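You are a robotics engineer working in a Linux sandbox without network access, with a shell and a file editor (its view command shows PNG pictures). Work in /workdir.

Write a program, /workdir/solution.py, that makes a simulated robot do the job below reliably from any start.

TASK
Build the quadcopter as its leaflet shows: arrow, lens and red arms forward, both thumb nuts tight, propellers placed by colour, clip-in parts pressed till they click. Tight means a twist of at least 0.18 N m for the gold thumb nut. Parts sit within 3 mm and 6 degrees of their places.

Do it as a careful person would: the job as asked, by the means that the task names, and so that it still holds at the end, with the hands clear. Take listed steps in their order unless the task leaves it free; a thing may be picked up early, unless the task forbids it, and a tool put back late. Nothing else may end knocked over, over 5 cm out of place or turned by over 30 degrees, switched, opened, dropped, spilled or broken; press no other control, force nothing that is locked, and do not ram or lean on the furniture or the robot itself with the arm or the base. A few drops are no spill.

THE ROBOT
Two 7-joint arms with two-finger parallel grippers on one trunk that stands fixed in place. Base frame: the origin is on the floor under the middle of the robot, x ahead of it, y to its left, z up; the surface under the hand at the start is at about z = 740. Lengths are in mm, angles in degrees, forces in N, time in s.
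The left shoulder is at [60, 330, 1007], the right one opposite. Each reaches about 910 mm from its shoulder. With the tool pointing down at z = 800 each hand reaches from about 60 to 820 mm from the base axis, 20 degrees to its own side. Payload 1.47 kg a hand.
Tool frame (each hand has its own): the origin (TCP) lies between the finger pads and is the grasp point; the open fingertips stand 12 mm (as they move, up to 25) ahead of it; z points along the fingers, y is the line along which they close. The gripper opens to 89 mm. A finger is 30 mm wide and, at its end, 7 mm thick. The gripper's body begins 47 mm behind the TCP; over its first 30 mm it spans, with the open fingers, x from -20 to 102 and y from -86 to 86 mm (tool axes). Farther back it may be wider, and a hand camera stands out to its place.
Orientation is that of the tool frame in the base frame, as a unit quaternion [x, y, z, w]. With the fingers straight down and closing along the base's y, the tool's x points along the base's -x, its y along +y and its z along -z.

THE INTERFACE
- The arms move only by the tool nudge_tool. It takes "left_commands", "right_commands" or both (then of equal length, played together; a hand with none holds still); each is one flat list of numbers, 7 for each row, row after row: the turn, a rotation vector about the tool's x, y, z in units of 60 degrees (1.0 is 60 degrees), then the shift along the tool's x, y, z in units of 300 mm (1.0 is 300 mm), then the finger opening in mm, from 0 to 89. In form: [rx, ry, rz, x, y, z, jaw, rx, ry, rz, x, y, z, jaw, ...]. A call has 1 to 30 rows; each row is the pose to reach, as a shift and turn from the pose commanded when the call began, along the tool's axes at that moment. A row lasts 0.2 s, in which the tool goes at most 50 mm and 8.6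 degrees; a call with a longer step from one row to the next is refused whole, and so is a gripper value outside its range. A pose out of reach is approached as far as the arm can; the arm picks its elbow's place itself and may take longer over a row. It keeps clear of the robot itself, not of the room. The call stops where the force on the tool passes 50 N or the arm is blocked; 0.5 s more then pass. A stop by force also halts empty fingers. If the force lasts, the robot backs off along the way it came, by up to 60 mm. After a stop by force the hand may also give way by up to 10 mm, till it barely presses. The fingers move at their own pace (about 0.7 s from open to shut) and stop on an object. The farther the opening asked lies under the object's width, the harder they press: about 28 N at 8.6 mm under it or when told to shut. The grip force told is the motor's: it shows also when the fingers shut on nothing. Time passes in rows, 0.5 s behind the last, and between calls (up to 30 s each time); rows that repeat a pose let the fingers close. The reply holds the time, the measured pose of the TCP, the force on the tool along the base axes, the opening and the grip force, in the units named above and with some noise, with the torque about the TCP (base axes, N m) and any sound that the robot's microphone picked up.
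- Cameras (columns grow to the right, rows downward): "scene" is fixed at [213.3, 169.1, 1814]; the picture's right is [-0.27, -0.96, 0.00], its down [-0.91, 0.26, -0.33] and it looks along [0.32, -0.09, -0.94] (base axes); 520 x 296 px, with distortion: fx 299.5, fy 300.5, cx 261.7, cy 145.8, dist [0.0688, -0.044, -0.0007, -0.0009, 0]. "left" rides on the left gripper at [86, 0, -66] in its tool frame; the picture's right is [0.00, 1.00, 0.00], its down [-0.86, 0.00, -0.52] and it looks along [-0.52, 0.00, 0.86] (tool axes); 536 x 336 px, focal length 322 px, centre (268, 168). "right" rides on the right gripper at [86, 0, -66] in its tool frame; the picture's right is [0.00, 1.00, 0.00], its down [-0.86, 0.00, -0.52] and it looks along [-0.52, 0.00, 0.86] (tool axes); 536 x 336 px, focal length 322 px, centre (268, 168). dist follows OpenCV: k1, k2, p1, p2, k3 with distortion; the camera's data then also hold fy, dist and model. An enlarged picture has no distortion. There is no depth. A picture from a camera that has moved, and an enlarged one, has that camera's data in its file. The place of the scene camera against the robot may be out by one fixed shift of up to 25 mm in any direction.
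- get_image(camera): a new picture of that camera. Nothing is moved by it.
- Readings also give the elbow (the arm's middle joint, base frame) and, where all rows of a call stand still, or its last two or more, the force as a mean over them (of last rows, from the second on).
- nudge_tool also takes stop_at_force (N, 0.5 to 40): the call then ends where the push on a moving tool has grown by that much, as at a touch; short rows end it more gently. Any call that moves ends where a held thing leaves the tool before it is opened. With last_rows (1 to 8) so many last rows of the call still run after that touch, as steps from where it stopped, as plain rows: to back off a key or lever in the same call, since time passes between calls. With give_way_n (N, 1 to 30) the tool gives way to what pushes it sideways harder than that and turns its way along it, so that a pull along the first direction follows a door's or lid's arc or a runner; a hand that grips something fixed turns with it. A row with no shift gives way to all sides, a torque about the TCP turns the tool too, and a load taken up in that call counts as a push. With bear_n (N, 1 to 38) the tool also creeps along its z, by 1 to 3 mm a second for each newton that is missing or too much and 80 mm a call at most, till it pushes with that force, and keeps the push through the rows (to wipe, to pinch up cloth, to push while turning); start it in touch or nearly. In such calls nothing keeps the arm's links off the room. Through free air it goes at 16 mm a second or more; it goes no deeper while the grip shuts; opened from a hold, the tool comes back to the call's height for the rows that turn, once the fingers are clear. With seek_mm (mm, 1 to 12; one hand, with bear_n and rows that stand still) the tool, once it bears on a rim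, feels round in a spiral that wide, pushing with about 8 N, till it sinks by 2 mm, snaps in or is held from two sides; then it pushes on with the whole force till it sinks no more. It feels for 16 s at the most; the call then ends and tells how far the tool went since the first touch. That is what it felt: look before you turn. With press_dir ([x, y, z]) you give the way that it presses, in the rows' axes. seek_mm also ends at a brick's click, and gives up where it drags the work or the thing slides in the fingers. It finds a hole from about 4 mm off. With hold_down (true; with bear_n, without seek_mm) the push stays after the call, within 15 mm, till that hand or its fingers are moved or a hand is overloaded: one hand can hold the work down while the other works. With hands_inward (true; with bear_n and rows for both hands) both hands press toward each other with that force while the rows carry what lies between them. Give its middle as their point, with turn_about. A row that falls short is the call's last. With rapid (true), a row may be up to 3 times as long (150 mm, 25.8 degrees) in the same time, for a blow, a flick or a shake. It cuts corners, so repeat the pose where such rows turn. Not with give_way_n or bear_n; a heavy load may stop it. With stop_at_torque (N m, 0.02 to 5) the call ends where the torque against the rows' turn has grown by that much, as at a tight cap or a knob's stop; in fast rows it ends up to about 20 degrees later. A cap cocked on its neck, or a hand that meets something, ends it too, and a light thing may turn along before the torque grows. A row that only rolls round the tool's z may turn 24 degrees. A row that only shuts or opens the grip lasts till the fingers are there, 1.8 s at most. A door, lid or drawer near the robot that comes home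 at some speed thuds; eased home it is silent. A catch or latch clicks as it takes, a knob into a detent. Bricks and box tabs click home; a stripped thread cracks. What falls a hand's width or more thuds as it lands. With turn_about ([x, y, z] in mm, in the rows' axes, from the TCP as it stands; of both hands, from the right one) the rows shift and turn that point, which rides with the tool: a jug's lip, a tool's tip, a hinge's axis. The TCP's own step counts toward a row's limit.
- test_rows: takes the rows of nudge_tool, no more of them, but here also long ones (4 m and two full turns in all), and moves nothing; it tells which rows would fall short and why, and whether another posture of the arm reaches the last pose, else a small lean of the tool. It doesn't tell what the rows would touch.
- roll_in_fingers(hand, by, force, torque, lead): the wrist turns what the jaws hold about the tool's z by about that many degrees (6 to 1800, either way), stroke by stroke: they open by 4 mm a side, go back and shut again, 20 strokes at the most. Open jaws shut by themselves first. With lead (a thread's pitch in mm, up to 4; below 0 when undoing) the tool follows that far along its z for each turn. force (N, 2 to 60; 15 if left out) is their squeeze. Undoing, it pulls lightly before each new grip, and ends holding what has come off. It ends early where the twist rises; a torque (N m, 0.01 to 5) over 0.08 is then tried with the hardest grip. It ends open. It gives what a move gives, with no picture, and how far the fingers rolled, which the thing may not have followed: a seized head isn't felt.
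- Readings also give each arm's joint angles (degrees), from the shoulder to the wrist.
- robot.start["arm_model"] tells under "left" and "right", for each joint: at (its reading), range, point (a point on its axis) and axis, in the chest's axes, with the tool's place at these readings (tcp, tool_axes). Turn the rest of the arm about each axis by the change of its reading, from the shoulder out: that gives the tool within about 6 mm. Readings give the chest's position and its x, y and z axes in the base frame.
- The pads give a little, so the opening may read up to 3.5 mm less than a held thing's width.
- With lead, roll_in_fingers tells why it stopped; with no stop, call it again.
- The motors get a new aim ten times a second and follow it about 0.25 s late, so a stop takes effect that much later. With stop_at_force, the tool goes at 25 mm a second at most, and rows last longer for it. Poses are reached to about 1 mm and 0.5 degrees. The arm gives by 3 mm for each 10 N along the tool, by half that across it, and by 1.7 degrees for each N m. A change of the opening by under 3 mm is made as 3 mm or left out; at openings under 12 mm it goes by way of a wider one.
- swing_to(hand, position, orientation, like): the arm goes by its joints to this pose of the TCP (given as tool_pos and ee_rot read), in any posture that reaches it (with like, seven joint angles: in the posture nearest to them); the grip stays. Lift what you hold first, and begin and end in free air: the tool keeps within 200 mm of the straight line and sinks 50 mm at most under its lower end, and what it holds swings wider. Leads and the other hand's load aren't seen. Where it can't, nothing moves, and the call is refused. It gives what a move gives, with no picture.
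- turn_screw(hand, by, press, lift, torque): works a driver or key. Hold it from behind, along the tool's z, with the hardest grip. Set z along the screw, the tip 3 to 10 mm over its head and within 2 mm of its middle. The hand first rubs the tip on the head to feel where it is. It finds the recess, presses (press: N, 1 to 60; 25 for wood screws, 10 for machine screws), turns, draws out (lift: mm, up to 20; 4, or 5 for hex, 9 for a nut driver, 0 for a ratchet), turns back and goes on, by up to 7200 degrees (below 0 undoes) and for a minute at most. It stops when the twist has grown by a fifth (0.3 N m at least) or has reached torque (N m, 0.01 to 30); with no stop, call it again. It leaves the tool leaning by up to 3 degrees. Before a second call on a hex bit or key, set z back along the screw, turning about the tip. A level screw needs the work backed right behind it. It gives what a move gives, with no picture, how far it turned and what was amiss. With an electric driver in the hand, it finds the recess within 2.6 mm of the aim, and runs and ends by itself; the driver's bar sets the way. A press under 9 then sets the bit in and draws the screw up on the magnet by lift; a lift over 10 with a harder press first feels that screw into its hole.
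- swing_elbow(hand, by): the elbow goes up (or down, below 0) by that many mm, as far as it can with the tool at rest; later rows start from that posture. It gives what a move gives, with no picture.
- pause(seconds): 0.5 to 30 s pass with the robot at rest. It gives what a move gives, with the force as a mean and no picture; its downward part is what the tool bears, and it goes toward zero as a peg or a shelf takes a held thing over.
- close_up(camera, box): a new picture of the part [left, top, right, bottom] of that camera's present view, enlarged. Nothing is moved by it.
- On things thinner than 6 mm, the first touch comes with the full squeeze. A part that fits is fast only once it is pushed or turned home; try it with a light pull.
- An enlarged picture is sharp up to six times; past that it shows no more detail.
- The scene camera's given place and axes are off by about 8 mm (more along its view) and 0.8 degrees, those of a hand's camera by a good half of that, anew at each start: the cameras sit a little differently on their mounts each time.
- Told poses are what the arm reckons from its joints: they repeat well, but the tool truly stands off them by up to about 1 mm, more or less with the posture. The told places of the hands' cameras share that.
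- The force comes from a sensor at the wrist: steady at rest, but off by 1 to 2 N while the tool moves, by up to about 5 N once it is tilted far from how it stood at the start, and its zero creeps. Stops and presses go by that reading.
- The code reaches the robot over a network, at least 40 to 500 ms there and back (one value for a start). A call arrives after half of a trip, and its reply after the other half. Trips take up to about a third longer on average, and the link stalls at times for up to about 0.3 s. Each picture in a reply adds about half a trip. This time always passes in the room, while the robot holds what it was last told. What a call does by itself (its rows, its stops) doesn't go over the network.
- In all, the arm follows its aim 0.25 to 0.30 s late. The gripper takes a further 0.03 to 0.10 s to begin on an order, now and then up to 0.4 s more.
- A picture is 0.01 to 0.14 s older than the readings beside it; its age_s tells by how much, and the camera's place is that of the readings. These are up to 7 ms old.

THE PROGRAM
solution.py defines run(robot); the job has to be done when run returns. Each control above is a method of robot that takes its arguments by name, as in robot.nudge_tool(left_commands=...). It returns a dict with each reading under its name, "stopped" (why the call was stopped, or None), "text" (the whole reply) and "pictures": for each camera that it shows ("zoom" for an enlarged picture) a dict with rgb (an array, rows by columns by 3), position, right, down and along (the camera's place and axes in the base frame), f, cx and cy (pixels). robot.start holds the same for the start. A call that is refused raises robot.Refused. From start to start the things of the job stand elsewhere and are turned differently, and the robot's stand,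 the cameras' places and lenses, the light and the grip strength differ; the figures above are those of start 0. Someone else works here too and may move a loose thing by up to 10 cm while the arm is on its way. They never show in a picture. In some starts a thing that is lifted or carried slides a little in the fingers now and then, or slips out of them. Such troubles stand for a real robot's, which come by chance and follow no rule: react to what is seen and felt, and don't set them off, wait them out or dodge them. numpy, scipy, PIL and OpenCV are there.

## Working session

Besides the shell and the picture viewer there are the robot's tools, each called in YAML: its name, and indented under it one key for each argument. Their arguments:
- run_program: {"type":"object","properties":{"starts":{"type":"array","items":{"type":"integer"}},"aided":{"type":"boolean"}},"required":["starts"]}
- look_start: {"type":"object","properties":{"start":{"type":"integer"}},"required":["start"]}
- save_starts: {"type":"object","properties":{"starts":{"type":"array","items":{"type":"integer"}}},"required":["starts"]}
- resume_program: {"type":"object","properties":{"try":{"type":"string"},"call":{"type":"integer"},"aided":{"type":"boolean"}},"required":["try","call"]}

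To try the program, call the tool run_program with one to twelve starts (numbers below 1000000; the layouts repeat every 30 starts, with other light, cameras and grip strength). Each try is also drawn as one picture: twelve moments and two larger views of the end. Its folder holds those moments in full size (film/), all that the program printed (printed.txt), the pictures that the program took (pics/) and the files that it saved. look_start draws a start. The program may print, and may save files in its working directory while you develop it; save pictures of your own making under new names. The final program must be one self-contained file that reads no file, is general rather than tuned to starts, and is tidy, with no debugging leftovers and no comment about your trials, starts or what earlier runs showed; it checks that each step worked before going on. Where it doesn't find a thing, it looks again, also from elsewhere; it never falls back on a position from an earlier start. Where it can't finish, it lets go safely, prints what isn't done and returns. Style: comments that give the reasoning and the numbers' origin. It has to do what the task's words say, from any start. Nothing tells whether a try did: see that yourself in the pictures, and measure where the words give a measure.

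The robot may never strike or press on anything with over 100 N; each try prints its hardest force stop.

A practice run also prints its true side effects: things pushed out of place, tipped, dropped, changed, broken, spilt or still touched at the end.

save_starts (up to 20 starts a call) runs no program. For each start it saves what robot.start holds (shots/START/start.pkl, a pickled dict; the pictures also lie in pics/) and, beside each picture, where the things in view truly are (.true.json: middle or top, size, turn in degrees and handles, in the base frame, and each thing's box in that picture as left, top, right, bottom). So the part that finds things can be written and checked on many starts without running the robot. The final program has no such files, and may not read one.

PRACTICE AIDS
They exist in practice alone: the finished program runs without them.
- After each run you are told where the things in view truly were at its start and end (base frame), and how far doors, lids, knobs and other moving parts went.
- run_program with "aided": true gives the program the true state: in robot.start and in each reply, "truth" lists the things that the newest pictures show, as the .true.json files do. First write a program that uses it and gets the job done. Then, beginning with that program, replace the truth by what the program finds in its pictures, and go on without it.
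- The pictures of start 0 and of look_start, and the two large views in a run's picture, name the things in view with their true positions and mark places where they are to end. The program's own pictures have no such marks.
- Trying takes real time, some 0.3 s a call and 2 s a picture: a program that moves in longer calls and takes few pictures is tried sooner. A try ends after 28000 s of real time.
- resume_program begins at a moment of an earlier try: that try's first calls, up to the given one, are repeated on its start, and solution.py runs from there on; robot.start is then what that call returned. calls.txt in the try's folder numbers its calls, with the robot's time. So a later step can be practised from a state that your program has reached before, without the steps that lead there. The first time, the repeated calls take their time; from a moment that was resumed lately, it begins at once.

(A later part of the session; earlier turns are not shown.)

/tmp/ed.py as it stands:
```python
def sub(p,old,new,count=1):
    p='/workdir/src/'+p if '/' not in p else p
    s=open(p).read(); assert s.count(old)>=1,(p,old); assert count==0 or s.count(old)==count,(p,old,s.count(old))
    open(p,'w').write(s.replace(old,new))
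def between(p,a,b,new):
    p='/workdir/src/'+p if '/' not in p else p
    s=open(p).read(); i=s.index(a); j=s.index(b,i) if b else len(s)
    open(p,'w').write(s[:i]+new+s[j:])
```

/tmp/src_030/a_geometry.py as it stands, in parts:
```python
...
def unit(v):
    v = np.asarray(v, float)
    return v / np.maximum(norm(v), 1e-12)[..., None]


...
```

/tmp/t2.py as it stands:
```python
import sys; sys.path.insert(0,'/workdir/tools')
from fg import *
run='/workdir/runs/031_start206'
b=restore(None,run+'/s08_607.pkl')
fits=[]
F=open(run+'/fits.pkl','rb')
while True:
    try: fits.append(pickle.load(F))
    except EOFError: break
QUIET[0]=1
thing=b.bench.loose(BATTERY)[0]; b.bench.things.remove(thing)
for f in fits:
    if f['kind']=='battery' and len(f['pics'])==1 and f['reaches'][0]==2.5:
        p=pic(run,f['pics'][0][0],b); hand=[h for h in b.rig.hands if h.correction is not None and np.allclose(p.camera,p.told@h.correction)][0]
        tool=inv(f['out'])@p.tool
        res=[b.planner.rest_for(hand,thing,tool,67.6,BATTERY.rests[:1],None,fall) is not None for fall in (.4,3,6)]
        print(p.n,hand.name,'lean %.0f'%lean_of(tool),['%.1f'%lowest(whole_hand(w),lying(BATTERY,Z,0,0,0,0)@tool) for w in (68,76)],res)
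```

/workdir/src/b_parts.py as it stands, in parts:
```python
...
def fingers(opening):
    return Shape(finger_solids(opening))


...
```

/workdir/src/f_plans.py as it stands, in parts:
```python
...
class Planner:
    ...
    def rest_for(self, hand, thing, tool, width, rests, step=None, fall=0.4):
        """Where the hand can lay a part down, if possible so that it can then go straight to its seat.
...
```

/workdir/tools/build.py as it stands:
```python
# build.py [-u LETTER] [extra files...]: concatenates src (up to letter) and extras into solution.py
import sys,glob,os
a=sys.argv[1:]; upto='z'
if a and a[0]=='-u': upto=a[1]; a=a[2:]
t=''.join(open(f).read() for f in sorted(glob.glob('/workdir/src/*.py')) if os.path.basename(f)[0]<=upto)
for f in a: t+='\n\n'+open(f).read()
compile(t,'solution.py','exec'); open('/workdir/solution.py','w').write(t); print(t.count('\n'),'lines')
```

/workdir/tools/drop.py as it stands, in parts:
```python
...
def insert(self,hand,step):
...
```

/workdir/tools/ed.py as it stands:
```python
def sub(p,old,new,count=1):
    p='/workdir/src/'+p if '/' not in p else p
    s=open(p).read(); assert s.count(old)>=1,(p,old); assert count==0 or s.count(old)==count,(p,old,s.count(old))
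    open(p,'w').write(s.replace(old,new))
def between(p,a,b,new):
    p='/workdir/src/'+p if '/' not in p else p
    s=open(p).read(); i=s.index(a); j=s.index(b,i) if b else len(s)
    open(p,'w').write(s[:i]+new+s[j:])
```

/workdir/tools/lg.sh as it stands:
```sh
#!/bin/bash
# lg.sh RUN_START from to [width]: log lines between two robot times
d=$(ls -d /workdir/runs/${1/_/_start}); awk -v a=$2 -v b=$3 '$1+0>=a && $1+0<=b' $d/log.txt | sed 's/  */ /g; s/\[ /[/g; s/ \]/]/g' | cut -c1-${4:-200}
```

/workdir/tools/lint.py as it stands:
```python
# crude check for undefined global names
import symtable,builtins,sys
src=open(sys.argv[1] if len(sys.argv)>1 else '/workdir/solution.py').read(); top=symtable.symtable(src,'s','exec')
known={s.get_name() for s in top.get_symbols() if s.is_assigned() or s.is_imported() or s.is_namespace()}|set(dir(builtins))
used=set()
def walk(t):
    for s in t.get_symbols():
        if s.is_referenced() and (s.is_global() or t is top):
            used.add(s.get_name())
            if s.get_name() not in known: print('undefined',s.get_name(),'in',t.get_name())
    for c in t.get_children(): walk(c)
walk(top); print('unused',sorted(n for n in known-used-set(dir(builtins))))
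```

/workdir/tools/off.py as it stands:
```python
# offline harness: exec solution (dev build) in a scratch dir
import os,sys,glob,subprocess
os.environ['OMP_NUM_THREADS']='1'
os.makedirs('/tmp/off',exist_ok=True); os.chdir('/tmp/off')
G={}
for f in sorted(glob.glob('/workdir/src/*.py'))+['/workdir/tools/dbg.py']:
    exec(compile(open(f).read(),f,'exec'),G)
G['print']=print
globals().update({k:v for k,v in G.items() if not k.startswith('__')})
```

```bash
cd /workdir; cat > /tmp/e1.py <<'E'
import sys; sys.path.insert(0,'/workdir/tools')
from ed import *
between('g_handling.py','''        # Best is its usual rest, even''','''            T = self.planner.rest_for(hand, load.thing, tool, load.pinch.width, rests, step, fall)''','''        # Best is the usual rest, if need be tipped by up to 6 degrees to keep the hand off the bench.
        # If no rest will do, the part is set down as it hangs from the fingers.
        known, hanging = load.thing.kind.rests, -tool[:3, 2]
        for rests, fall in ((known[:1], 0.4), (unit(known[:1] + 0.1 * hanging), 3), (known, 0.4), (known, 6), ([hanging], 20)):
''')
E
python3 /tmp/e1.py; grep -n -A12 "def lay_aside" src/g_handling.py; sed -i 's/res=\[b.planner.rest_for(hand,thing,tool,67.6,BATTERY.rests\[:1\]/res=[b.planner.rest_for(hand,thing,tool,67.6,unit(BATTERY.rests[:1]-.1*tool[:3,2])/' /tmp/t2.py; python3 /tmp/t2.py; bash tools/lg.sh 031_203 985 1040 150 | grep -v stock | grep -v "fit \(red\|white\|orange\|green\|thumb\|nose\|GPS\|battery\)" | head -40
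```

```text
297:    def lay_aside(self, hand, step=None):
298-        load, tool = hand.load, inv(hand.load.T)
299-        # Best is the usual rest, if need be tipped by up to 6 degrees to keep the hand off the bench.
300-        # If no rest will do, the part is set down as it hangs from the fingers.
301-        known, hanging = load.thing.kind.rests, -tool[:3, 2]
302-        for rests, fall in ((known[:1], 0.4), (unit(known[:1] + 0.1 * hanging), 3), (known, 0.4), (known, 6), ([hanging], 20)):
303-            T = self.planner.rest_for(hand, load.thing, tool, load.pinch.width, rests, step, fall)
304-            if T is not None:
305-                return self.put_down(hand, T)
306-        raise Trouble(f"there is no place to put the {load.thing.kind.name} down")
307-
308-    def hand_over(self, giver, step):
309-        """The other hand takes the part from another side; returns that hand."""
180 right lean 0 ['17.9', '20.3'] [True, True, True]
190 right lean 70 ['-2.8', '-2.8'] [True, True, True]
194 right lean 70 ['-2.3', '-2.3'] [True, True, True]
198 right lean 70 ['-3.3', '-3.3'] [True, True, True]
202 right lean 70 ['-1.9', '-1.9'] [True, True, True]
206 right lean 70 ['-2.6', '-2.6'] [True, True, True]
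231 right lean 70 ['-2.7', '-2.7'] [True, True, True]
235 right lean 69 ['-0.5', '-0.5'] [True, True, True]
239 right lean 70 ['-1.8', '-1.8'] [True, True, True]
243 left lean 68 ['0.2', '0.2'] [True, True, True]
247 left lean 68 ['0.3', '0.3'] [True, True, True]
257 left lean 69 ['-0.9', '-0.9'] [True, True, True]
261 left lean 67 ['2.6', '3.6'] [True, True, True]
265 left lean 0 ['18.3', '20.7'] [True, True, True]
266 left lean 0 ['18.1', '20.5'] [True, True, True]
 996 fit quad [188] 0.50/354 d[-0.4 -0.7 0.1] r[-0. 0.1 0.3] 
 996 mount(top plate) #613
 996 locate(top plate@[357.7 146.7 756.8] y27 t17, left) #613
1004 fit top plate [191, 192] 0.80/1205 d[0.1 -0.6 0.4] r[0.2 -0.3 -0.5] 
1004 any_pick(top plate@[358.1 146.4 757.3] y27 t16) -> Pick(left w41 mid[0. 0. 9.] lean16 inpart0 roll-43 spare8 cost1.4) 
1004 take(Pick(left w41 mid[0. 0. 9.] lean16 inpart0 roll-43 spare8 cost1.4), [2]) #618
1004 grip(Pick(left w41 mid[0. 0. 9.] lean16 inpart0 roll-43 spare8 cost1.4), [2]) #618
1008 fit top plate [193] 0.03/20 d[1.5 -0.7 0.] r[-0.3 -0.3 -0.8] 
1008 TROUBLE the top plate no longer lies as it did in grip 
1008 empty_hands() #621
1009 look_again() #622
1027 fit quad [197] 0.64/364 d[0. 0.8 -0.] r[-0. 0. -0.4] 
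1027 mount(top plate) #635
1027 locate(top plate@[358.1 146.4 757.3] y27 t16, left) #635
1035 fit top plate [200, 201] 0.04/58 d[1.4 -0.7 -1.] r[3.5 0.2 1.9] 
1035 recognise top plate ('0.36/237', '[371.1 184.4 742.4] y-150 t180')
1035 recognise top plate ('0.30/138', '[354.1 178.2 777.7] y29 t128')
1035 recognise top plate ('0.23/103', '[364.4 169.4 795.8] y26 t134')
1035 recognise top plate ('0.19/68', '[350. 171.2 811.5] y30 t138')
1035 recognise top plate ('0.10/42', '[369.2 161.6 822.7] y84 t38')
1035 TROUBLE the top plate isn't where it was seen in locate 
1035 empty_hands() #640
1035 look_again() #640
```

```bash
cd /workdir; python3 tools/build.py; python3 tools/lint.py; (time python3 tools/sim.py $(cat /tmp/snaps.txt)) 2>&1 | tail -36 | cut -c1-150; python3 tools/build.py tools/dbg.py
```

```text
2499 lines
undefined log in push
undefined log in tighten
undefined rel in tighten
undefined log in turn_back
undefined log in straighten
unused ['run']
ok start69 844s cpu15 : came put plat put cont arm arm arm arm plat nut nut batt mast put GPS mast(r w44 l45 c3.6) came prop prop HANDOVER prop prop
ok start101 838s cpu15 : plat put cont arm arm arm arm plat nut HANDOVER nut HANDOVER batt GPS mast(l w44 l66 c3.1) came prop prop HANDOVER prop prop
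ok start115 852s cpu11 : plat put cont arm arm arm arm plat nut nut HANDOVER batt GPS mast(r w44 l67 c4.0) came put came prop prop prop green propelle
ok start90 789s cpu9 : plat put cont arm arm arm arm plat nut nut batt mast put GPS mast(l w44 l52 c3.5) came prop prop prop prop
ok start92 827s cpu18 : plat put cont arm arm arm arm HANDOVER plat nut nut batt GPS mast(r w44 l60 c4.7) came put came prop prop prop prop HANDOVER
ok start93 839s cpu18 : plat put cont arm arm arm arm top plate(l w75 l21 c4.1) nut nut batt mast put GPS mast(l w44 l60 c3.5) came HANDOVER put came 
ok start97 880s cpu12 : plat put cont put cont arm arm arm arm plat put plat nut nut batt mast put GPS mast(l w44 l60 c2.9) came prop prop HANDOVER pr
ok start102 835s cpu10 : plat put cont arm arm arm arm plat put plat nut nut battery(r w34 l23 c4.0) GPS mast(r w8 l47 c4.6 sp3) put GPS mast(r w44 l6
ok start106 860s cpu14 : plat put cont arm arm arm arm plat nut nut battery(r w68 l42 c4.0 sp5) put batt mast put GPS mast(r w44 l52 c3.2) came put ca
ok start125 866s cpu14 : prop put plat put cont arm arm arm arm top plate(l w41 l39 c4.0) put plat nut nut batt mast put GPS mast(r w44 l52 c3.7) came
ok start138 894s cpu12 : plat put cont arm arm arm arm top plate(l w75 l25 c5.7) put plat nut nut batt GPS mast(r w8 l46 c4.2) put GPS mast(r w44 l68 
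ok start121 844s cpu8 : cont put plat put cont arm arm arm arm plat nut nut battery(r w68 l50 c3.5) put batt mast put GPS mast(r w44 l68 c3.3) came pr
ok start124 821s cpu8 : plat put cont arm arm arm arm plat nut nut batt put batt GPS mast(l w44 l61 c3.0) came prop prop prop prop
ok start126 859s cpu11 : plat put cont arm arm arm arm HANDOVER plat nut nut batt put batt mast put GPS mast(l w44 l45 c3.3) came prop prop prop prop
ok start128 839s cpu11 : plat put cont arm arm arm arm plat nut nut HANDOVER batt mast put GPS mast(l w44 l45 c3.6) came prop prop prop prop
ok start130 827s cpu8 : prop put plat put cont arm arm arm arm plat nut nut batt mast put GPS mast(r w44 l60 c3.4) came orange propeller(r w16 l23 c4.
ok start133 796s cpu10 : plat put cont arm arm arm arm plat nut nut batt put batt GPS mast(r w44 l47 c4.7) came prop orange propeller(l w16 l19 c4.7) 
ok start134 839s cpu8 : batt put plat put cont arm arm arm arm top plate(l w75 l34 c7.2 sp5) put plat nut nut batt mast put GPS mast(r w44 l68 c3.4) c
ok start135 829s cpu7 : arm put plat put cont arm arm arm arm top plate(l w75 l34 c6.0) put plat nut nut batt GPS mast(l w44 l60 c3.1) came prop prop 
ok start137 784s cpu7 : plat put cont arm arm arm arm plat nut nut batt mast put GPS mast(r w44 l68 c3.2) came prop prop prop prop
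ok start139 774s cpu6 : plat put cont arm arm arm arm plat nut nut batt GPS mast(r w44 l58 c2.8) came prop prop prop prop
ok start140 826s cpu7 : plat put cont arm arm arm arm plat put plat nut nut batt put batt GPS mast(r w44 l50 c3.7) came prop prop prop prop
ok start141 837s cpu8 : plat put cont arm arm arm arm put arm plat nut nut battery(r w68 l15 c4.7) mast put GPS mast(l w44 l68 c3.4) came prop prop pr
ok start142 810s cpu6 : plat put flight controller(r w32 l20 c5.0) arm arm arm arm plat put plat nut nut batt mast came prop prop prop prop
ok start143 817s cpu8 : plat put cont arm arm arm arm top plate(l w75 l25 c5.5) put plat nut nut batt mast put GPS mast(r w44 l68 c3.2) came prop prop
ok start144 779s cpu7 : plat put cont arm arm arm arm plat nut nut batt mast came prop prop prop prop
ok start146 827s cpu10 : plat put cont arm arm arm arm plat nut nut batt mast put GPS mast(r w44 l60 c3.2) came prop prop HANDOVER prop prop
ok start147 851s cpu7 : plat put cont arm arm arm arm plat nut nut put nut batt put batt GPS mast(r w44 l59 c3.1) nose camera(r w32 l43 c4.1) put came
ok start148 854s cpu8 : plat put cont arm arm arm arm plat put plat nut nut batt mast put GPS mast(r w44 l68 c3.2) came prop orange propeller(r w16 l1
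ok start149 839s cpu10 : plat put flight controller(r w32 l31 c4.5 sp3) put cont arm arm arm arm plat nut nut batt mast put GPS mast(r w44 l60 c3.1) c

real	2m40.262s
user	5m7.705s
sys	0m0.355s
2626 lines
```

run_program:
  starts: [208,209,211,212,213,214,215,216]

```text
start 208: the program ran to its end; ended at 1367 s after 759 calls; force stops 0; side effects: none; picture: runs/032_start208/film.png
truly, at the start (base frame, mm): quadcopter hub plate middle [484.0, -53.0, 764.0], turned 108.0 degrees; red motor arm middle [540.0, 233.0, 772.0], turned 21.0 degrees; red motor arm middle [671.0, 265.0, 779.0], turned 95.0 degrees; white motor arm middle [583.0, 76.0, 766.0], turned 10.0 degrees; white motor arm middle [727.0, 269.0, 779.0], turned 95.0 degrees; top plate middle [887.0, 286.0, 757.0], turned 119.0 degrees; orange push-on propeller middle [548.0, -358.0, 755.0], turned 158.0 degrees; green push-on propeller middle [607.0, -375.0, 761.0], turned 0.0 degrees; orange push-on propeller middle [657.0, -375.0, 761.0], turned 0.0 degrees; green push-on propeller middle [574.0, -223.0, 747.0], turned -99.0 degrees; flight controller middle [609.0, -562.0, 748.0], turned -170.0 degrees; gold thumb nut middle [713.0, -218.0, 751.0], turned -127.0 degrees; gold thumb nut middle [712.0, -435.0, 759.0], turned 90.0 degrees; clip-in battery middle [682.0, -80.0, 753.0], turned -49.0 degrees; nose camera middle [835.0, -414.0, 755.0], turned -85.0 degrees; gps mast middle [784.0, -549.0, 762.0], turned 94.0 degrees
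truly, at the end (base frame, mm): quadcopter hub plate middle [418.0, -7.0, 764.0], turned -180.0 degrees; red motor arm middle [488.0, -72.0, 771.0], turned -44.0 degrees; red motor arm middle [348.0, -74.0, 771.0], turned -135.0 degrees; white motor arm middle [486.0, 66.0, 771.0], turned 45.0 degrees; white motor arm middle [348.0, 64.0, 771.0], turned 135.0 degrees; top plate middle [418.0, -4.0, 780.0], turned 0.0 degrees; orange push-on propeller middle [523.0, 103.0, 799.0], turned -134.0 degrees; green push-on propeller middle [311.0, 101.0, 799.0], turned 136.0 degrees; orange push-on propeller middle [312.0, -111.0, 799.0], turned 46.0 degrees; green push-on propeller middle [525.0, -108.0, 799.0], turned -44.0 degrees; gold thumb nut middle [418.0, -60.0, 787.0], turned 171.0 degrees; gold thumb nut middle [417.0, 52.0, 787.0], turned 119.0 degrees; clip-in battery middle [418.0, -4.0, 789.0], turned 0.0 degrees; nose camera middle [418.0, -99.0, 766.0], turned -180.0 degrees; gps mast middle [417.0, 83.0, 794.0], turned -38.0 degrees; blue speed controller middle [497.0, -750.0, 748.0], turned -6.0 degrees
1084 Trouble: the nose camera didn't go onto its seat.
1367 The quadcopter is built.

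start 209: the program ran to its end; ended at 1194 s after 614 calls; force stops 1, the hardest at 50 N; side effects: none; picture: runs/032_start209/film.png
truly, at the start (base frame, mm): quadcopter hub plate middle [601.0, 60.0, 764.0], turned 170.0 degrees; red motor arm middle [369.0, 268.0, 766.0], turned 61.0 degrees; red motor arm middle [654.0, 288.0, 779.0], turned 92.0 degrees; white motor arm middle [598.0, 285.0, 779.0], turned 92.0 degrees; white motor arm middle [710.0, 290.0, 779.0], turned 92.0 degrees; top plate middle [832.0, 356.0, 759.0], turned -114.0 degrees; orange push-on propeller middle [507.0, -325.0, 761.0], turned 0.0 degrees; green push-on propeller middle [596.0, -183.0, 750.0], turned -180.0 degrees; orange push-on propeller middle [657.0, -325.0, 761.0], turned 0.0 degrees; green push-on propeller middle [557.0, -325.0, 761.0], turned 0.0 degrees; flight controller middle [818.0, -273.0, 754.0], turned -7.0 degrees; gold thumb nut middle [744.0, -329.0, 759.0], turned 136.0 degrees; gold thumb nut middle [712.0, -385.0, 759.0], turned 90.0 degrees; clip-in battery middle [527.0, -162.0, 753.0], turned 14.0 degrees; nose camera middle [664.0, -98.0, 755.0], turned -44.0 degrees; gps mast middle [844.0, -472.0, 762.0], turned 57.0 degrees
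truly, at the end (base frame, mm): quadcopter hub plate middle [420.0, 37.0, 764.0], turned -165.0 degrees; red motor arm middle [373.0, -46.0, 771.0], turned -118.0 degrees; red motor arm middle [505.0, -8.0, 771.0], turned -29.0 degrees; white motor arm middle [469.0, 124.0, 771.0], turned 60.0 degrees; white motor arm middle [335.0, 87.0, 771.0], turned 151.0 degrees; top plate middle [420.0, 39.0, 780.0], turned -165.0 degrees; orange push-on propeller middle [348.0, -92.0, 799.0], turned -119.0 degrees; green push-on propeller middle [289.0, 113.0, 799.0], turned 151.0 degrees; orange push-on propeller middle [495.0, 169.0, 799.0], turned -120.0 degrees; green push-on propeller middle [550.0, -34.0, 799.0], turned -29.0 degrees; gold thumb nut middle [434.0, -14.0, 787.0], turned 162.0 degrees; gold thumb nut middle [405.0, 94.0, 787.0], turned 137.0 degrees; clip-in battery middle [420.0, 39.0, 789.0], turned 15.0 degrees; nose camera middle [445.0, -52.0, 766.0], turned -165.0 degrees; gps mast middle [397.0, 123.0, 794.0], turned -154.0 degrees; ball bearing middle [527.0, 570.0, 761.0], turned 90.0 degrees
854 Trouble: the GPS mast no longer lies as it did.
1122 Trouble: the green propeller has turned over between the fingers.
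1194 The quadcopter is built.

start 211: the program ran to its end; ended at 1600 s after 583 calls; force stops 0; side effects: none; picture: runs/032_start211/film.png
truly, at the start (base frame, mm): quadcopter hub plate middle [576.0, -80.0, 764.0], turned -178.0 degrees; red motor arm middle [444.0, 153.0, 779.0], turned 106.0 degrees; red motor arm middle [552.0, 183.0, 779.0], turned 106.0 degrees; white motor arm middle [498.0, 168.0, 779.0], turned 106.0 degrees; white motor arm middle [606.0, 198.0, 779.0], turned 106.0 degrees; top plate middle [682.0, 319.0, 754.0], turned -88.0 degrees; orange push-on propeller middle [507.0, -375.0, 761.0], turned 0.0 degrees; green push-on propeller middle [607.0, -375.0, 761.0], turned 0.0 degrees; orange push-on propeller middle [686.0, -266.0, 747.0], turned -95.0 degrees; green push-on propeller middle [553.0, -331.0, 757.0], turned -180.0 degrees; flight controller middle [407.0, -44.0, 748.0], turned -32.0 degrees; gold thumb nut middle [712.0, -377.0, 759.0], turned 90.0 degrees; gold thumb nut middle [712.0, -435.0, 759.0], turned 90.0 degrees; clip-in battery middle [913.0, -321.0, 753.0], turned 35.0 degrees; nose camera middle [331.0, -325.0, 755.0], turned -61.0 degrees; gps mast middle [857.0, -472.0, 762.0], turned -167.0 degrees
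truly, at the end (base frame, mm): quadcopter hub plate middle [359.0, -66.0, 764.0], turned 165.0 degrees; red motor arm middle [274.0, -113.0, 771.0], turned -149.0 degrees; red motor arm middle [408.0, -148.0, 771.0], turned -59.0 degrees; white motor arm middle [443.0, -14.0, 771.0], turned 30.0 degrees; white motor arm middle [309.0, 21.0, 771.0], turned 121.0 degrees; top plate middle [359.0, -64.0, 780.0], turned 165.0 degrees; orange push-on propeller middle [507.0, -375.0, 761.0], turned 0.0 degrees; green push-on propeller middle [607.0, -375.0, 761.0], turned 0.0 degrees; orange push-on propeller middle [686.0, -266.0, 747.0], turned -95.0 degrees; green push-on propeller middle [553.0, -331.0, 757.0], turned -180.0 degrees; gold thumb nut middle [345.0, -117.0, 787.0], turned 91.0 degrees; gold thumb nut middle [410.0, 9.0, 755.0], turned -104.0 degrees; clip-in battery middle [913.0, -321.0, 753.0], turned 35.0 degrees; nose camera middle [331.0, -325.0, 755.0], turned -61.0 degrees; gps mast middle [857.0, -472.0, 762.0], turned -167.0 degrees; copper-wound stator middle [604.0, 443.0, 759.0], turned -90.0 degrees
210 Trouble: the red arm slipped out of the fingers.
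673 Trouble: the thumb nut slipped out of the fingers.
728 Trouble: the fingers can't get at the thumb nut.
815 Trouble: the fingers can't get at the thumb nut.
896 Trouble: the fingers can't get at the thumb nut.
980 Trouble: the fingers can't get at the thumb nut.
1062 Trouble: the fingers can't get at the thumb nut.
1144 Trouble: the fingers can't get at the thumb nut.
1229 Trouble: the fingers can't get at the thumb nut.
1310 Trouble: the fingers can't get at the thumb nut.
1394 Trouble: the fingers can't get at the thumb nut.
1481 Trouble: the fingers can't get at the thumb nut.
1567 Trouble: the fingers can't get at the thumb nut.
1600 Not done: rear thumb nut, battery, GPS mast, nose camera, front right propeller, rear left propeller, front left propeller, rear right propeller.

start 212: the program ran to its end; ended at 1357 s after 675 calls; force stops 0; side effects: none; picture: runs/032_start212/film.png
truly, at the start (base frame, mm): quadcopter hub plate middle [475.0, -99.0, 764.0], turned 176.0 degrees; red motor arm middle [416.0, 162.0, 766.0], turned 99.0 degrees; red motor arm middle [654.0, 271.0, 779.0], turned 88.0 degrees; white motor arm middle [621.0, 314.0, 770.0], turned 93.0 degrees; white motor arm middle [710.0, 269.0, 779.0], turned 88.0 degrees; top plate middle [821.0, 298.0, 763.0], turned 105.0 degrees; orange push-on propeller middle [442.0, -326.0, 748.0], turned -42.0 degrees; green push-on propeller middle [601.0, -238.0, 748.0], turned -173.0 degrees; orange push-on propeller middle [667.0, -355.0, 761.0], turned -2.0 degrees; green push-on propeller middle [567.0, -351.0, 761.0], turned -2.0 degrees; flight controller middle [480.0, -426.0, 753.0], turned 82.0 degrees; gold thumb nut middle [716.0, -331.0, 759.0],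 turned 22.0 degrees; gold thumb nut middle [714.0, -440.0, 759.0], turned 163.0 degrees; clip-in battery middle [743.0, -247.0, 758.0], turned -51.0 degrees; nose camera middle [769.0, -56.0, 755.0], turned -177.0 degrees; gps mast middle [732.0, -535.0, 762.0], turned 41.0 degrees
truly, at the end (base frame, mm): quadcopter hub plate middle [397.0, -82.0, 764.0], turned 172.0 degrees; red motor arm middle [320.0, -140.0, 771.0], turned -142.0 degrees; red motor arm middle [456.0, -158.0, 771.0], turned -53.0 degrees; white motor arm middle [476.0, -21.0, 771.0], turned 36.0 degrees; white motor arm middle [339.0, -2.0, 771.0], turned 127.0 degrees; top plate middle [397.0, -80.0, 780.0], turned -8.0 degrees; orange push-on propeller middle [518.0, 10.0, 799.0], turned 37.0 degrees; green push-on propeller middle [308.0, 40.0, 799.0], turned -53.0 degrees; orange push-on propeller middle [279.0, -172.0, 799.0], turned 38.0 degrees; green push-on propeller middle [487.0, -200.0, 799.0], turned 126.0 degrees; gold thumb nut middle [405.0, -25.0, 787.0], turned -15.0 degrees; gold thumb nut middle [390.0, -135.0, 787.0], turned -163.0 degrees; clip-in battery middle [397.0, -80.0, 789.0], turned -8.0 degrees; nose camera middle [384.0, -174.0, 766.0], turned 172.0 degrees; gps mast middle [410.0, 6.0, 794.0], turned 38.0 degrees; ball bearing middle [577.0, 520.0, 761.0], turned 90.0 degrees
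124 Trouble: the flight controller no longer lies as it did.
1357 The quadcopter is built.

start 213: the program ran to its end; ended at 1499 s after 708 calls; force stops 0; side effects: none; picture: runs/032_start213/film.png
truly, at the start (base frame, mm): quadcopter hub plate middle [622.0, 68.0, 764.0], turned -20.0 degrees; red motor arm middle [484.0, 324.0, 766.0], turned 97.0 degrees; red motor arm middle [686.0, 400.0, 779.0], turned 95.0 degrees; white motor arm middle [600.0, 224.0, 766.0], turned 2.0 degrees; white motor arm middle [741.0, 405.0, 779.0], turned 95.0 degrees; top plate middle [849.0, 452.0, 763.0], turned 20.0 degrees; orange push-on propeller middle [427.0, -184.0, 747.0], turned 44.0 degrees; green push-on propeller middle [607.0, -225.0, 761.0], turned 0.0 degrees; orange push-on propeller middle [657.0, -225.0, 761.0], turned 0.0 degrees; green push-on propeller middle [557.0, -225.0, 761.0], turned 0.0 degrees; flight controller middle [760.0, -397.0, 748.0], turned -77.0 degrees; gold thumb nut middle [721.0, -222.0, 759.0], turned 147.0 degrees; gold thumb nut middle [712.0, -285.0, 759.0], turned 90.0 degrees; clip-in battery middle [489.0, -281.0, 761.0], turned -100.0 degrees; nose camera middle [739.0, -106.0, 754.0], turned -34.0 degrees; gps mast middle [894.0, -214.0, 762.0], turned 70.0 degrees
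truly, at the end (base frame, mm): quadcopter hub plate middle [400.0, 42.0, 764.0], turned -1.0 degrees; red motor arm middle [470.0, 108.0, 771.0], turned 45.0 degrees; red motor arm middle [331.0, 109.0, 771.0], turned 135.0 degrees; white motor arm middle [330.0, -30.0, 771.0], turned -136.0 degrees; white motor arm middle [469.0, -30.0, 771.0], turned -46.0 degrees; top plate middle [400.0, 39.0, 780.0], turned 0.0 degrees; orange push-on propeller middle [506.0, 145.0, 799.0], turned -135.0 degrees; green push-on propeller middle [294.0, 146.0, 799.0], turned 136.0 degrees; orange push-on propeller middle [293.0, -66.0, 799.0], turned 45.0 degrees; green push-on propeller middle [505.0, -68.0, 799.0], turned -47.0 degrees; gold thumb nut middle [401.0, 95.0, 787.0], turned 164.0 degrees; gold thumb nut middle [400.0, -17.0, 787.0], turned 147.0 degrees; clip-in battery middle [400.0, 39.0, 789.0], turned 0.0 degrees; nose camera middle [402.0, 134.0, 766.0], turned -1.0 degrees; gps mast middle [399.0, -48.0, 794.0], turned -76.0 degrees; spares box right front ear middle [386.0, -734.0, 741.0], turned to -0.0 degrees (shut 90.0, open 0.0)
truly, parts that move: spares box right front ear turns from 90 (shut) to 0 (open) degrees: -0 at the start, -0 to -0 on the way, -0 at the end
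144 Trouble: the hub plate has turned over between the fingers.
147 Trouble: the hub plate slipped out of the fingers.
187 Trouble: the fingers didn't close on the hub plate as they should.
496 Trouble: the thumb nut no longer lies as it did.
1372 Trouble: the green propeller slipped out of the fingers.
1499 The quadcopter is built.

start 214: the program ran to its end; ended at 1576 s after 717 calls; force stops 0; side effects: none; picture: runs/032_start214/film.png
truly, at the start (base frame, mm): quadcopter hub plate middle [650.0, 13.0, 764.0], turned -176.0 degrees; red motor arm middle [389.0, 340.0, 771.0], turned 6.0 degrees; red motor arm middle [584.0, 317.0, 779.0], turned 79.0 degrees; white motor arm middle [530.0, 328.0, 779.0], turned 79.0 degrees; white motor arm middle [639.0, 306.0, 779.0], turned 79.0 degrees; top plate middle [488.0, 104.0, 747.0], turned 78.0 degrees; orange push-on propeller middle [417.0, -355.0, 747.0], turned -150.0 degrees; green push-on propeller middle [645.0, -360.0, 761.0], turned -1.0 degrees; orange push-on propeller middle [695.0, -361.0, 761.0], turned -1.0 degrees; green push-on propeller middle [595.0, -359.0, 761.0], turned -1.0 degrees; flight controller middle [526.0, -22.0, 748.0], turned 112.0 degrees; gold thumb nut middle [745.0, -273.0, 759.0], turned -47.0 degrees; gold thumb nut middle [775.0, -448.0, 759.0], turned 18.0 degrees; clip-in battery middle [870.0, -339.0, 758.0], turned -163.0 degrees; nose camera middle [719.0, -129.0, 755.0], turned -4.0 degrees; gps mast middle [618.0, -177.0, 762.0], turned -50.0 degrees
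truly, at the end (base frame, mm): quadcopter hub plate middle [336.0, -97.0, 764.0], turned 175.0 degrees; red motor arm middle [260.0, -157.0, 771.0], turned -141.0 degrees; red motor arm middle [398.0, -169.0, 771.0], turned -51.0 degrees; white motor arm middle [411.0, -32.0, 771.0], turned 40.0 degrees; white motor arm middle [272.0, -20.0, 771.0], turned 131.0 degrees; top plate middle [336.0, -94.0, 780.0], turned -5.0 degrees; orange push-on propeller middle [220.0, -190.0, 799.0], turned 38.0 degrees; green push-on propeller middle [238.0, 19.0, 799.0], turned 132.0 degrees; orange push-on propeller middle [450.0, 2.0, 799.0], turned -140.0 degrees; green push-on propeller middle [431.0, -209.0, 799.0], turned 129.0 degrees; gold thumb nut middle [331.0, -150.0, 787.0], turned -106.0 degrees; gold thumb nut middle [340.0, -39.0, 787.0], turned 45.0 degrees; clip-in battery middle [336.0, -94.0, 789.0], turned -5.0 degrees; nose camera middle [328.0, -189.0, 766.0], turned 175.0 degrees; gps mast middle [343.0, -8.0, 794.0], turned -49.0 degrees; ball bearing middle [527.0, 570.0, 761.0], turned 90.0 degrees
953 Trouble: the hub plate no longer lies as it did.
1041 Trouble: the hub plate no longer lies as it did.
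1236 Trouble: the fingers didn't close on the GPS mast as they should.
1576 The quadcopter is built.

start 215: the program ran to its end; ended at 1497 s after 667 calls; force stops 0; side effects: none; picture: runs/032_start215/film.png
truly, at the start (base frame, mm): quadcopter hub plate middle [559.0, 141.0, 764.0], turned 1.0 degrees; red motor arm middle [352.0, 244.0, 766.0], turned 105.0 degrees; red motor arm middle [671.0, 425.0, 779.0], turned 81.0 degrees; white motor arm middle [615.0, 434.0, 779.0], turned 81.0 degrees; white motor arm middle [709.0, 349.0, 776.0], turned -97.0 degrees; top plate middle [893.0, 432.0, 757.0], turned -53.0 degrees; orange push-on propeller middle [423.0, -123.0, 747.0], turned -24.0 degrees; green push-on propeller middle [623.0, -255.0, 761.0], turned -8.0 degrees; orange push-on propeller middle [673.0, -262.0, 761.0], turned -8.0 degrees; green push-on propeller middle [561.0, -96.0, 747.0], turned -101.0 degrees; flight controller middle [723.0, 3.0, 748.0], turned 180.0 degrees; gold thumb nut middle [728.0, -234.0, 759.0], turned 175.0 degrees; gold thumb nut middle [719.0, -329.0, 759.0], turned 82.0 degrees; clip-in battery middle [713.0, -111.0, 753.0], turned 89.0 degrees; nose camera middle [702.0, 183.0, 755.0], turned 82.0 degrees; gps mast middle [569.0, -229.0, 770.0], turned 154.0 degrees
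truly, at the end (base frame, mm): quadcopter hub plate middle [358.0, 3.0, 764.0], turned -17.0 degrees; red motor arm middle [444.0, 45.0, 771.0], turned 27.0 degrees; red motor arm middle [312.0, 87.0, 771.0], turned 117.0 degrees; white motor arm middle [270.0, -45.0, 771.0], turned -153.0 degrees; white motor arm middle [402.0, -85.0, 771.0], turned -62.0 degrees; top plate middle [356.0, 0.0, 780.0], turned 162.0 degrees; orange push-on propeller middle [490.0, 69.0, 799.0], turned 27.0 degrees; green push-on propeller middle [288.0, 133.0, 799.0], turned -62.0 degrees; orange push-on propeller middle [224.0, -69.0, 799.0], turned 28.0 degrees; green push-on propeller middle [427.0, -131.0, 799.0], turned -63.0 degrees; gold thumb nut middle [340.0, -53.0, 787.0], turned -145.0 degrees; gold thumb nut middle [374.0, 54.0, 787.0], turned 64.0 degrees; clip-in battery middle [356.0, 0.0, 789.0], turned 163.0 degrees; nose camera middle [385.0, 91.0, 766.0], turned -17.0 degrees; gps mast middle [331.0, -82.0, 794.0], turned 32.0 degrees; blue speed controller middle [497.0, -600.0, 748.0], turned -6.0 degrees
1497 The quadcopter is built.

start 216: the program ran to its end; ended at 1328 s after 619 calls; force stops 0; side effects: none; picture: runs/032_start216/film.png
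truly, at the start (base frame, mm): quadcopter hub plate middle [575.0, -48.0, 764.0], turned -165.0 degrees; red motor arm middle [421.0, 181.0, 779.0], turned 97.0 degrees; red motor arm middle [533.0, 195.0, 779.0], turned 97.0 degrees; white motor arm middle [574.0, 328.0, 770.0], turned 85.0 degrees; white motor arm middle [582.0, 174.0, 774.0], turned -83.0 degrees; top plate middle [695.0, 300.0, 757.0], turned -169.0 degrees; orange push-on propeller middle [471.0, -339.0, 749.0], turned -132.0 degrees; green push-on propeller middle [603.0, -202.0, 747.0], turned -100.0 degrees; orange push-on propeller middle [657.0, -325.0, 761.0], turned 0.0 degrees; green push-on propeller middle [557.0, -325.0, 761.0], turned 0.0 degrees; flight controller middle [344.0, -83.0, 748.0], turned 99.0 degrees; gold thumb nut middle [742.0, -250.0, 759.0], turned 35.0 degrees; gold thumb nut middle [712.0, -385.0, 759.0], turned 90.0 degrees; clip-in battery middle [704.0, -461.0, 753.0], turned -96.0 degrees; nose camera middle [730.0, -142.0, 755.0], turned -127.0 degrees; gps mast middle [908.0, -265.0, 762.0], turned 81.0 degrees
truly, at the end (base frame, mm): quadcopter hub plate middle [440.0, -63.0, 764.0], turned -165.0 degrees; red motor arm middle [391.0, -145.0, 771.0], turned -120.0 degrees; red motor arm middle [523.0, -111.0, 771.0], turned -31.0 degrees; white motor arm middle [490.0, 23.0, 771.0], turned 59.0 degrees; white motor arm middle [355.0, -11.0, 771.0], turned 150.0 degrees; top plate middle [440.0, -61.0, 780.0], turned -166.0 degrees; orange push-on propeller middle [517.0, 68.0, 799.0], turned -121.0 degrees; green push-on propeller middle [568.0, -138.0, 799.0], turned -32.0 degrees; orange push-on propeller middle [365.0, -190.0, 799.0], turned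 -121.0 degrees; green push-on propeller middle [310.0, 15.0, 799.0], turned -29.0 degrees; gold thumb nut middle [426.0, -6.0, 787.0], turned 60.0 degrees; gold thumb nut middle [454.0, -115.0, 787.0], turned 154.0 degrees; clip-in battery middle [440.0, -61.0, 789.0], turned 15.0 degrees; nose camera middle [463.0, -153.0, 766.0], turned -165.0 degrees; gps mast middle [418.0, 24.0, 794.0], turned -79.0 degrees; ball bearing middle [527.0, 570.0, 761.0], turned 90.0 degrees
128 Trouble: the flight controller no longer lies as it did.
1328 The quadcopter is built.
```

```bash
cd /workdir; bash tools/lg.sh 032_211 640 830 170 | grep -v stock | grep -v "fit \(red\|white\|orange\|green\|nose\|GPS\|battery\)" | head -50; ls runs/032_start211/s* | tr '\n' ' '
```

```text
 644 #319 roll_in_fingers fingers rolled: 298.0 | strokes: 4 | stopped: the twist at the wrist rose to the torque asked for F [0. 0.6 1.] open 38.4
 644 ROLL d[-0.2 -0.5 0.6] r[-0.2 -0.7 57.5] [-0.07, 0.0, 0.0] the twist at the wrist rose to the torque asked for [0.8 -0.6 -1.1] 2258.0
 653 mount(rear thumb nut) #325
 653 locate(thumb nut@[711.5 -434.6 769.3] y-115 t172, right) #325
 660 fit thumb nut [81, 82] 0.34/70 d[-0. -0.3 -0.9] r[-7.4 4.7 0.4] 
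 660 recognise thumb nut ('0.88/186', '[711.7 -434.8 747.3] y1 t1')
 660 take(Pick(right w26 mid[0. 0. 16.9] lean1 inpart0 roll-5 spare8 cost0.7), [2]) #329
 660 grip(Pick(right w26 mid[0. 0. 16.9] lean1 inpart0 roll-5 spare8 cost0.7), [2]) #329
 663 fit thumb nut [83] 0.94/98 d[-0.1 0.2 -0.3] r[0.6 0.2 -0.2] 
 663 fit thumb nut [81, 82, 83] 0.90/279 d[0.1 0. 0.2] r[0.1 -0.2 -0.9] 
 670 fit thumb nut [84] 0.90/74 d[-0.6 -0.1 0.] r[-0.1 0.1 -0.1] 
 670 insert(right, rear thumb nut) #337
 673 #338 swing_to stopped (right hand): the held thing left the tool; the commanded pose is now the measured one F [-1.5 2.2 0.8] open 0.0
 673 TROUBLE the thumb nut slipped out of the fingers in insert 
 673 empty_hands() #338
 673 look_again() #338
 694 fit quad [88, 89] 0.65/758 d[0.7 0.1 -0.7] r[0.1 0.1 -0.] 
 694 mount(rear thumb nut) #352
 694 locate(thumb nut@[399.7 12.1 757.4] y-9 t103, right) #352
 699 fit thumb nut [91, 92] 0.86/170 d[0.6 -1.4 -0.7] r[-0.8 -7.2 -0.8] 
 699 recognise thumb nut ('0.87/178', '[399.7 13.7 758.2] y-28 t111')
 699 recognise thumb nut ('0.70/139', '[399.4 12.9 755.3] y-30 t100')
 699 recognise thumb nut ('0.31/61', '[406.4 16.7 777.1] y-13 t106')
 699 recognise thumb nut ('0.30/50', '[410.1 20.2 790.9] y-22 t111')
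 699 recognise thumb nut ('0.20/22', '[424.4 10.6 810.6] y-180 t172')
 699 any_pick(thumb nut@[399.7 13.7 758.1] y-11 t110) -> None 20.7s
 699 shove(thumb nut@[399.7 13.7 758.1] y-22 t110) -> None 2.8s
 699 locate(thumb nut@[399.7 13.7 758.1] y-22 t110, right) #356
 728 fit thumb nut [93, 94] 0.89/168 d[0.2 -0.2 0.3] r[0.5 0.8 0.5] 
 728 recognise thumb nut ('0.88/178', '[400. 13.9 758.5] y-28 t110')
 728 recognise thumb nut ('0.73/147', '[399.7 13.1 755.7] y6 t101')
 728 recognise thumb nut ('0.42/84', '[404.5 15.7 770.3] y-53 t107')
 728 recognise thumb nut ('0.23/24', '[426.4 18.2 780.7] y42 t36')
 728 recognise thumb nut ('0.23/25', '[424.8 10.7 810.4] y-180 t171')
 728 relay(thumb nut@[400.1 13.7 758.2] y-22 t109) -> None 1.9s
 728 handover -> None 2.3s
 728 relay(thumb nut@[400.1 13.7 758.2] y-22 t109) -> None 16.3s
 728 any_pick(thumb nut@[400.1 13.7 758.2] y-22 t109) -> None 19.8s
 728 shove(thumb nut@[400.1 13.7 758.2] y-22 t109) -> None 3.0s
 728 TROUBLE the fingers can't get at the thumb nut in mount 
 728 empty_hands() #360
 728 look_again() #360
 780 fit quad [98, 99] 0.63/1203 d[-0.1 0.6 0.6] r[0.1 0.3 -0.2] 
 780 mount(rear thumb nut) #374
 780 locate(thumb nut@[400.1 13.7 758.2] y-22 t109, right) #374
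 786 fit thumb nut [101, 102] 0.90/179 d[0.1 0.2 -0.5] r[0.2 -0.4 -2.8] 
 786 recognise thumb nut ('0.90/180', '[399.7 13.8 758.7] y-20 t110')
 786 recognise thumb nut ('0.42/82', '[403.2 11.9 768.8] y-54 t111')
 786 recognise thumb nut ('0.25/27', '[423.2 11. 769.5] y35 t49')
 786 recognise thumb nut ('0.22/23', '[413.7 7.5 799.8] y-180 t172')
runs/032_start211/s00_70.pkl runs/032_start211/s01_107.pkl runs/032_start211/s01_132.pkl runs/032_start211/s02_179.pkl runs/032_start211/s03_205.pkl runs/032_start211/s04_231.pkl runs/032_start211/s05_257.pkl runs/032_start211/s06_282.pkl runs/032_start211/s07_325.pkl runs/032_start211/s07_352.pkl runs/032_start211/s07_374.pkl runs/032_start211/s07_396.pkl runs/032_start211/s07_418.pkl runs/032_start211/s07_440.pkl runs/032_start211/s07_462.pkl runs/032_start211/s07_484.pkl runs/032_start211/s07_506.pkl runs/032_start211/s07_528.pkl runs/032_start211/s07_552.pkl runs/032_start211/s07_574.pkl runs/032_start211/s_hub_35.pkl runs/032_start211/s_look_119.pkl runs/032_start211/s_look_338.pkl runs/032_start211/s_look_360.pkl runs/032_start211/s_look_382.pkl runs/032_start211/s_look_404.pkl runs/032_start211/s_look_426.pkl runs/032_start211/s_look_448.pkl runs/032_start211/s_look_470.pkl runs/032_start211/s_look_492.pkl runs/032_start211/s_look_514.pkl runs/032_start211/s_look_536.pkl runs/032_start211/s_look_560.pkl runs/032_start211/solution.py 
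```

View /workdir/runs/032_start211/film.png

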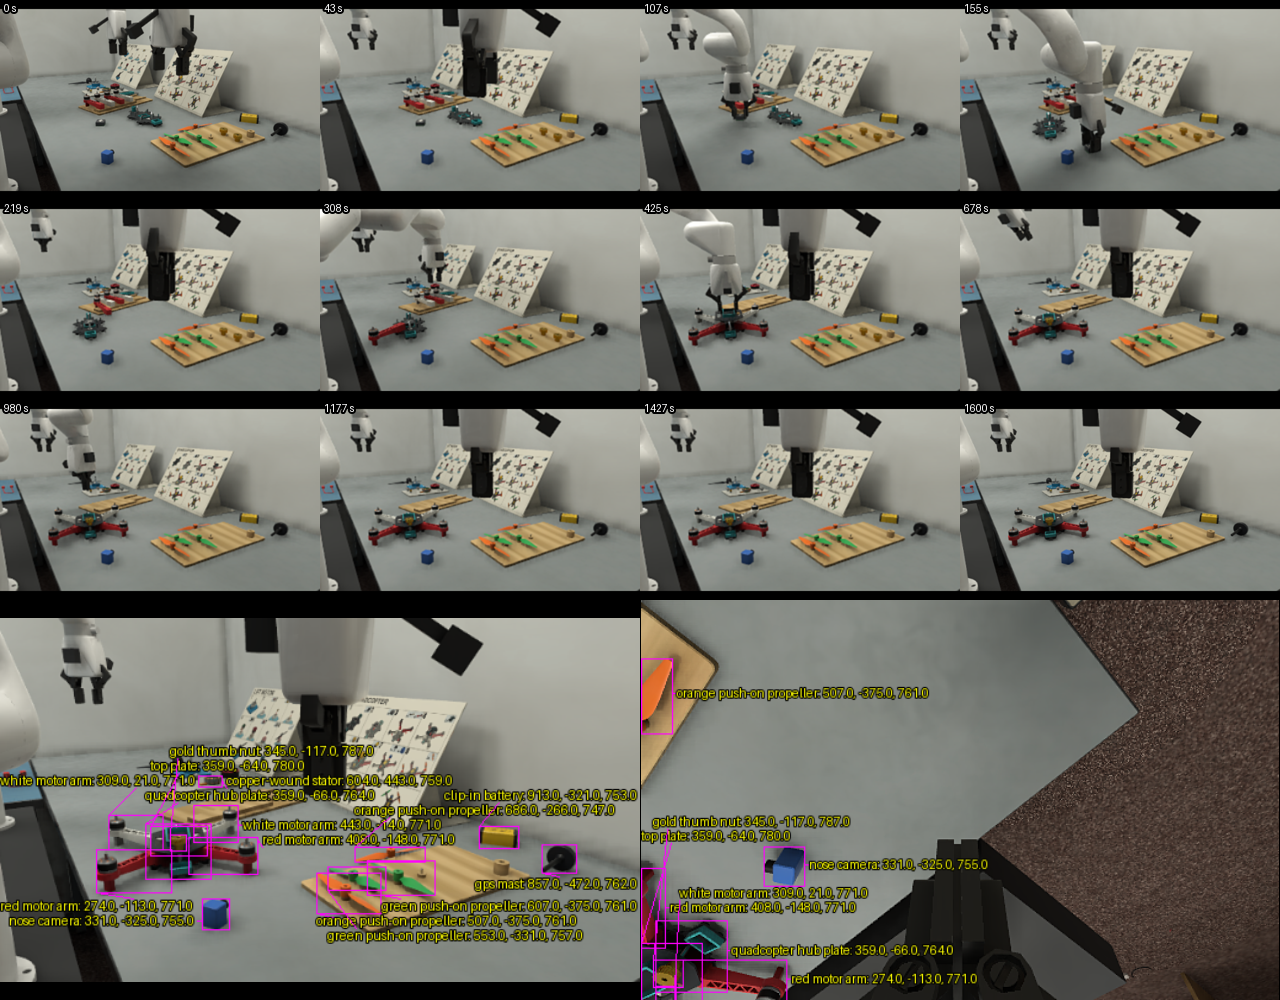

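```bash
cd /workdir; python3 tools/vf.py 032_211 91 92 101 102 -r; cat tools/sim.py | head -120
```

```text
91 thumb nut 0.86/170 d[ 0.6 -1.4 -0.7] r[-0.8 -7.2 -0.8]
92 thumb nut 0.86/170 d[ 0.6 -1.4 -0.7] r[-0.8 -7.2 -0.8]
101 thumb nut 0.90/179 d[ 0.1  0.2 -0.5] r[ 0.2 -0.4 -2.8]
102 thumb nut 0.90/179 d[ 0.1  0.2 -0.5] r[ 0.2 -0.4 -2.8]
# kinematic dry run of the whole job from a snapshot: sim.py [-j mm] SNAP...
import sys; sys.path.insert(0,'/workdir/tools')
from off import *
import time,types,builtins
OUT=[]
def say(*a): OUT.append(' '.join(map(str,a)))
G['print']=say; G['log']=lambda *a:None; G['snapshot']=lambda *a:None
G['fit_pose']=lambda shape,T,*a,**k:Fit(T,None,1e4,1e4)
Bench.seek=lambda *a:None; Bench.masked=lambda *a:None; G["printed"]=lambda *a:True
Hand.picture=lambda self,*a,**k:types.SimpleNamespace(tool=self.tool,hands=[],blockers=[])
Builder.look_again=lambda self:None
def nudge(self,poses,**o):
    for T in poses:
        j=self.arm.posture(T)
        if j is None:
            st=norm(carry(T,(0,0,-250))-self.shoulder)
            if st>716 or abs(self.roll(T))>173 or st<650:
                f=sys._getframe(1); names=[]
                while f and len(names)<4:
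                    if f.f_code.co_name not in('w','follow'): names.append(f.f_code.co_name)
                    f=f.f_back
                say('!reach',self.name,'st%.0f roll%.0f'%(st,self.roll(T)),'<'.join(names)); break
        else: self.joints=j
    self.tool=poses[-1]; self.rig.time+=.7+.2*len(poses)
    if self.jaw>0 or not self.load: self.opening=self.jaw
    return {'stopped':None}
Hand.nudge=nudge
def swing_to(self,T,j): self.rig.time+=1+np.abs(j-self.joints).max()/45; self.tool,self.joints=T,j; return {'stopped':None}
Hand.swing_to=swing_to
_close=Worker.close_on
def close_on(self,hand,thing,grasp):
    hand.jaw=0; hand.opening=grasp.pinch.width; hand.set_jaw=lambda j:None
    try: return _close(self,hand,thing,grasp)
    finally: del hand.set_jaw
Worker.close_on=close_on
def push(self,hand,home,force,rim=np.inf):
    hand.nudge([shift(z=home-hand.tool[2,3])@hand.tool]); self.rig.clicks+=force>20; self.rig.time+=12; return 0.
Builder.push=push
_put=Builder.put_down
def put_down(self,hand,T):
    t=hand.load.thing; _put(self,hand,T); t.T=T; say('put')
    if t.kind is HUB: self.bench.move_hub(T)
Builder.put_down=put_down
_take=Builder.take
def take(self,p,pics):
    l=lean_of(p.thing.T@p.T); sk=gap(p.T,p.grasp.T)[1]
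    if p.cost>4 or l>45 or sk>1 or p.spare<5: say('%s(%s w%.0f l%.0f c%.1f%s%s)'%(p.thing.kind.name,p.hand.name[0],p.grasp.pinch.width,l,p.cost,' sk%.0f'%sk*int(sk>1),' sp%d'%p.spare*int(p.spare<8)))
    else: say(p.thing.kind.name.split()[-1][:4])
    _take(self,p,pics)
Builder.take=take
_over=Builder.hand_over
def hand_over(self,*a): say('HANDOVER'); return _over(self,*a)
Builder.hand_over=hand_over
_shove=Worker.shove
def shove(self,t): r=_shove(self,t); say('SHOVE',r); return r
Worker.shove=shove
def call(self,control,**k): self.time+=60; return {'stopped':'torque asked','fingers rolled':2200,'left_torque':0,'right_torque':0}
Rig.call=call
def dry(f,jit=0,seed=0,edit=None):
    b=restore(None,f); OUT.clear(); b.rig.robot.Refused=KeyError; rng=np.random.default_rng(seed); t0=time.process_time()
    for t in b.bench.things:
        if t.kind not in BOARDS and jit: t.T=shift(*rng.normal(0,jit,2))@turned_about(t.T,t.middle,turn(Z,rng.normal(0,jit)))
    if edit: edit(b,rng)
    G['TRIES']=2
    miss=[k.name for k in b.bench.missing()]
    left=b.go_on(b.persist(b.settle_hub) if 's_hub' in f else True)
    return '%s %s %.0fs cpu%.0f %s: '%('FAIL' if left else 'ok',f.split('/')[-2][4:],b.rig.time,time.process_time()-t0,miss or '')+' '.join(OUT)
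if __name__=='__main__':
    a=sys.argv[1:]; jit=0
    if a[0]=='-j': jit=float(a[1]); a=a[2:]
    import multiprocessing as mp
    with mp.Pool(2) as P:
        for r in P.starmap(dry,[(os.path.join('/workdir',f),jit,i) for i,f in enumerate(a)]): builtins.print(r)
```

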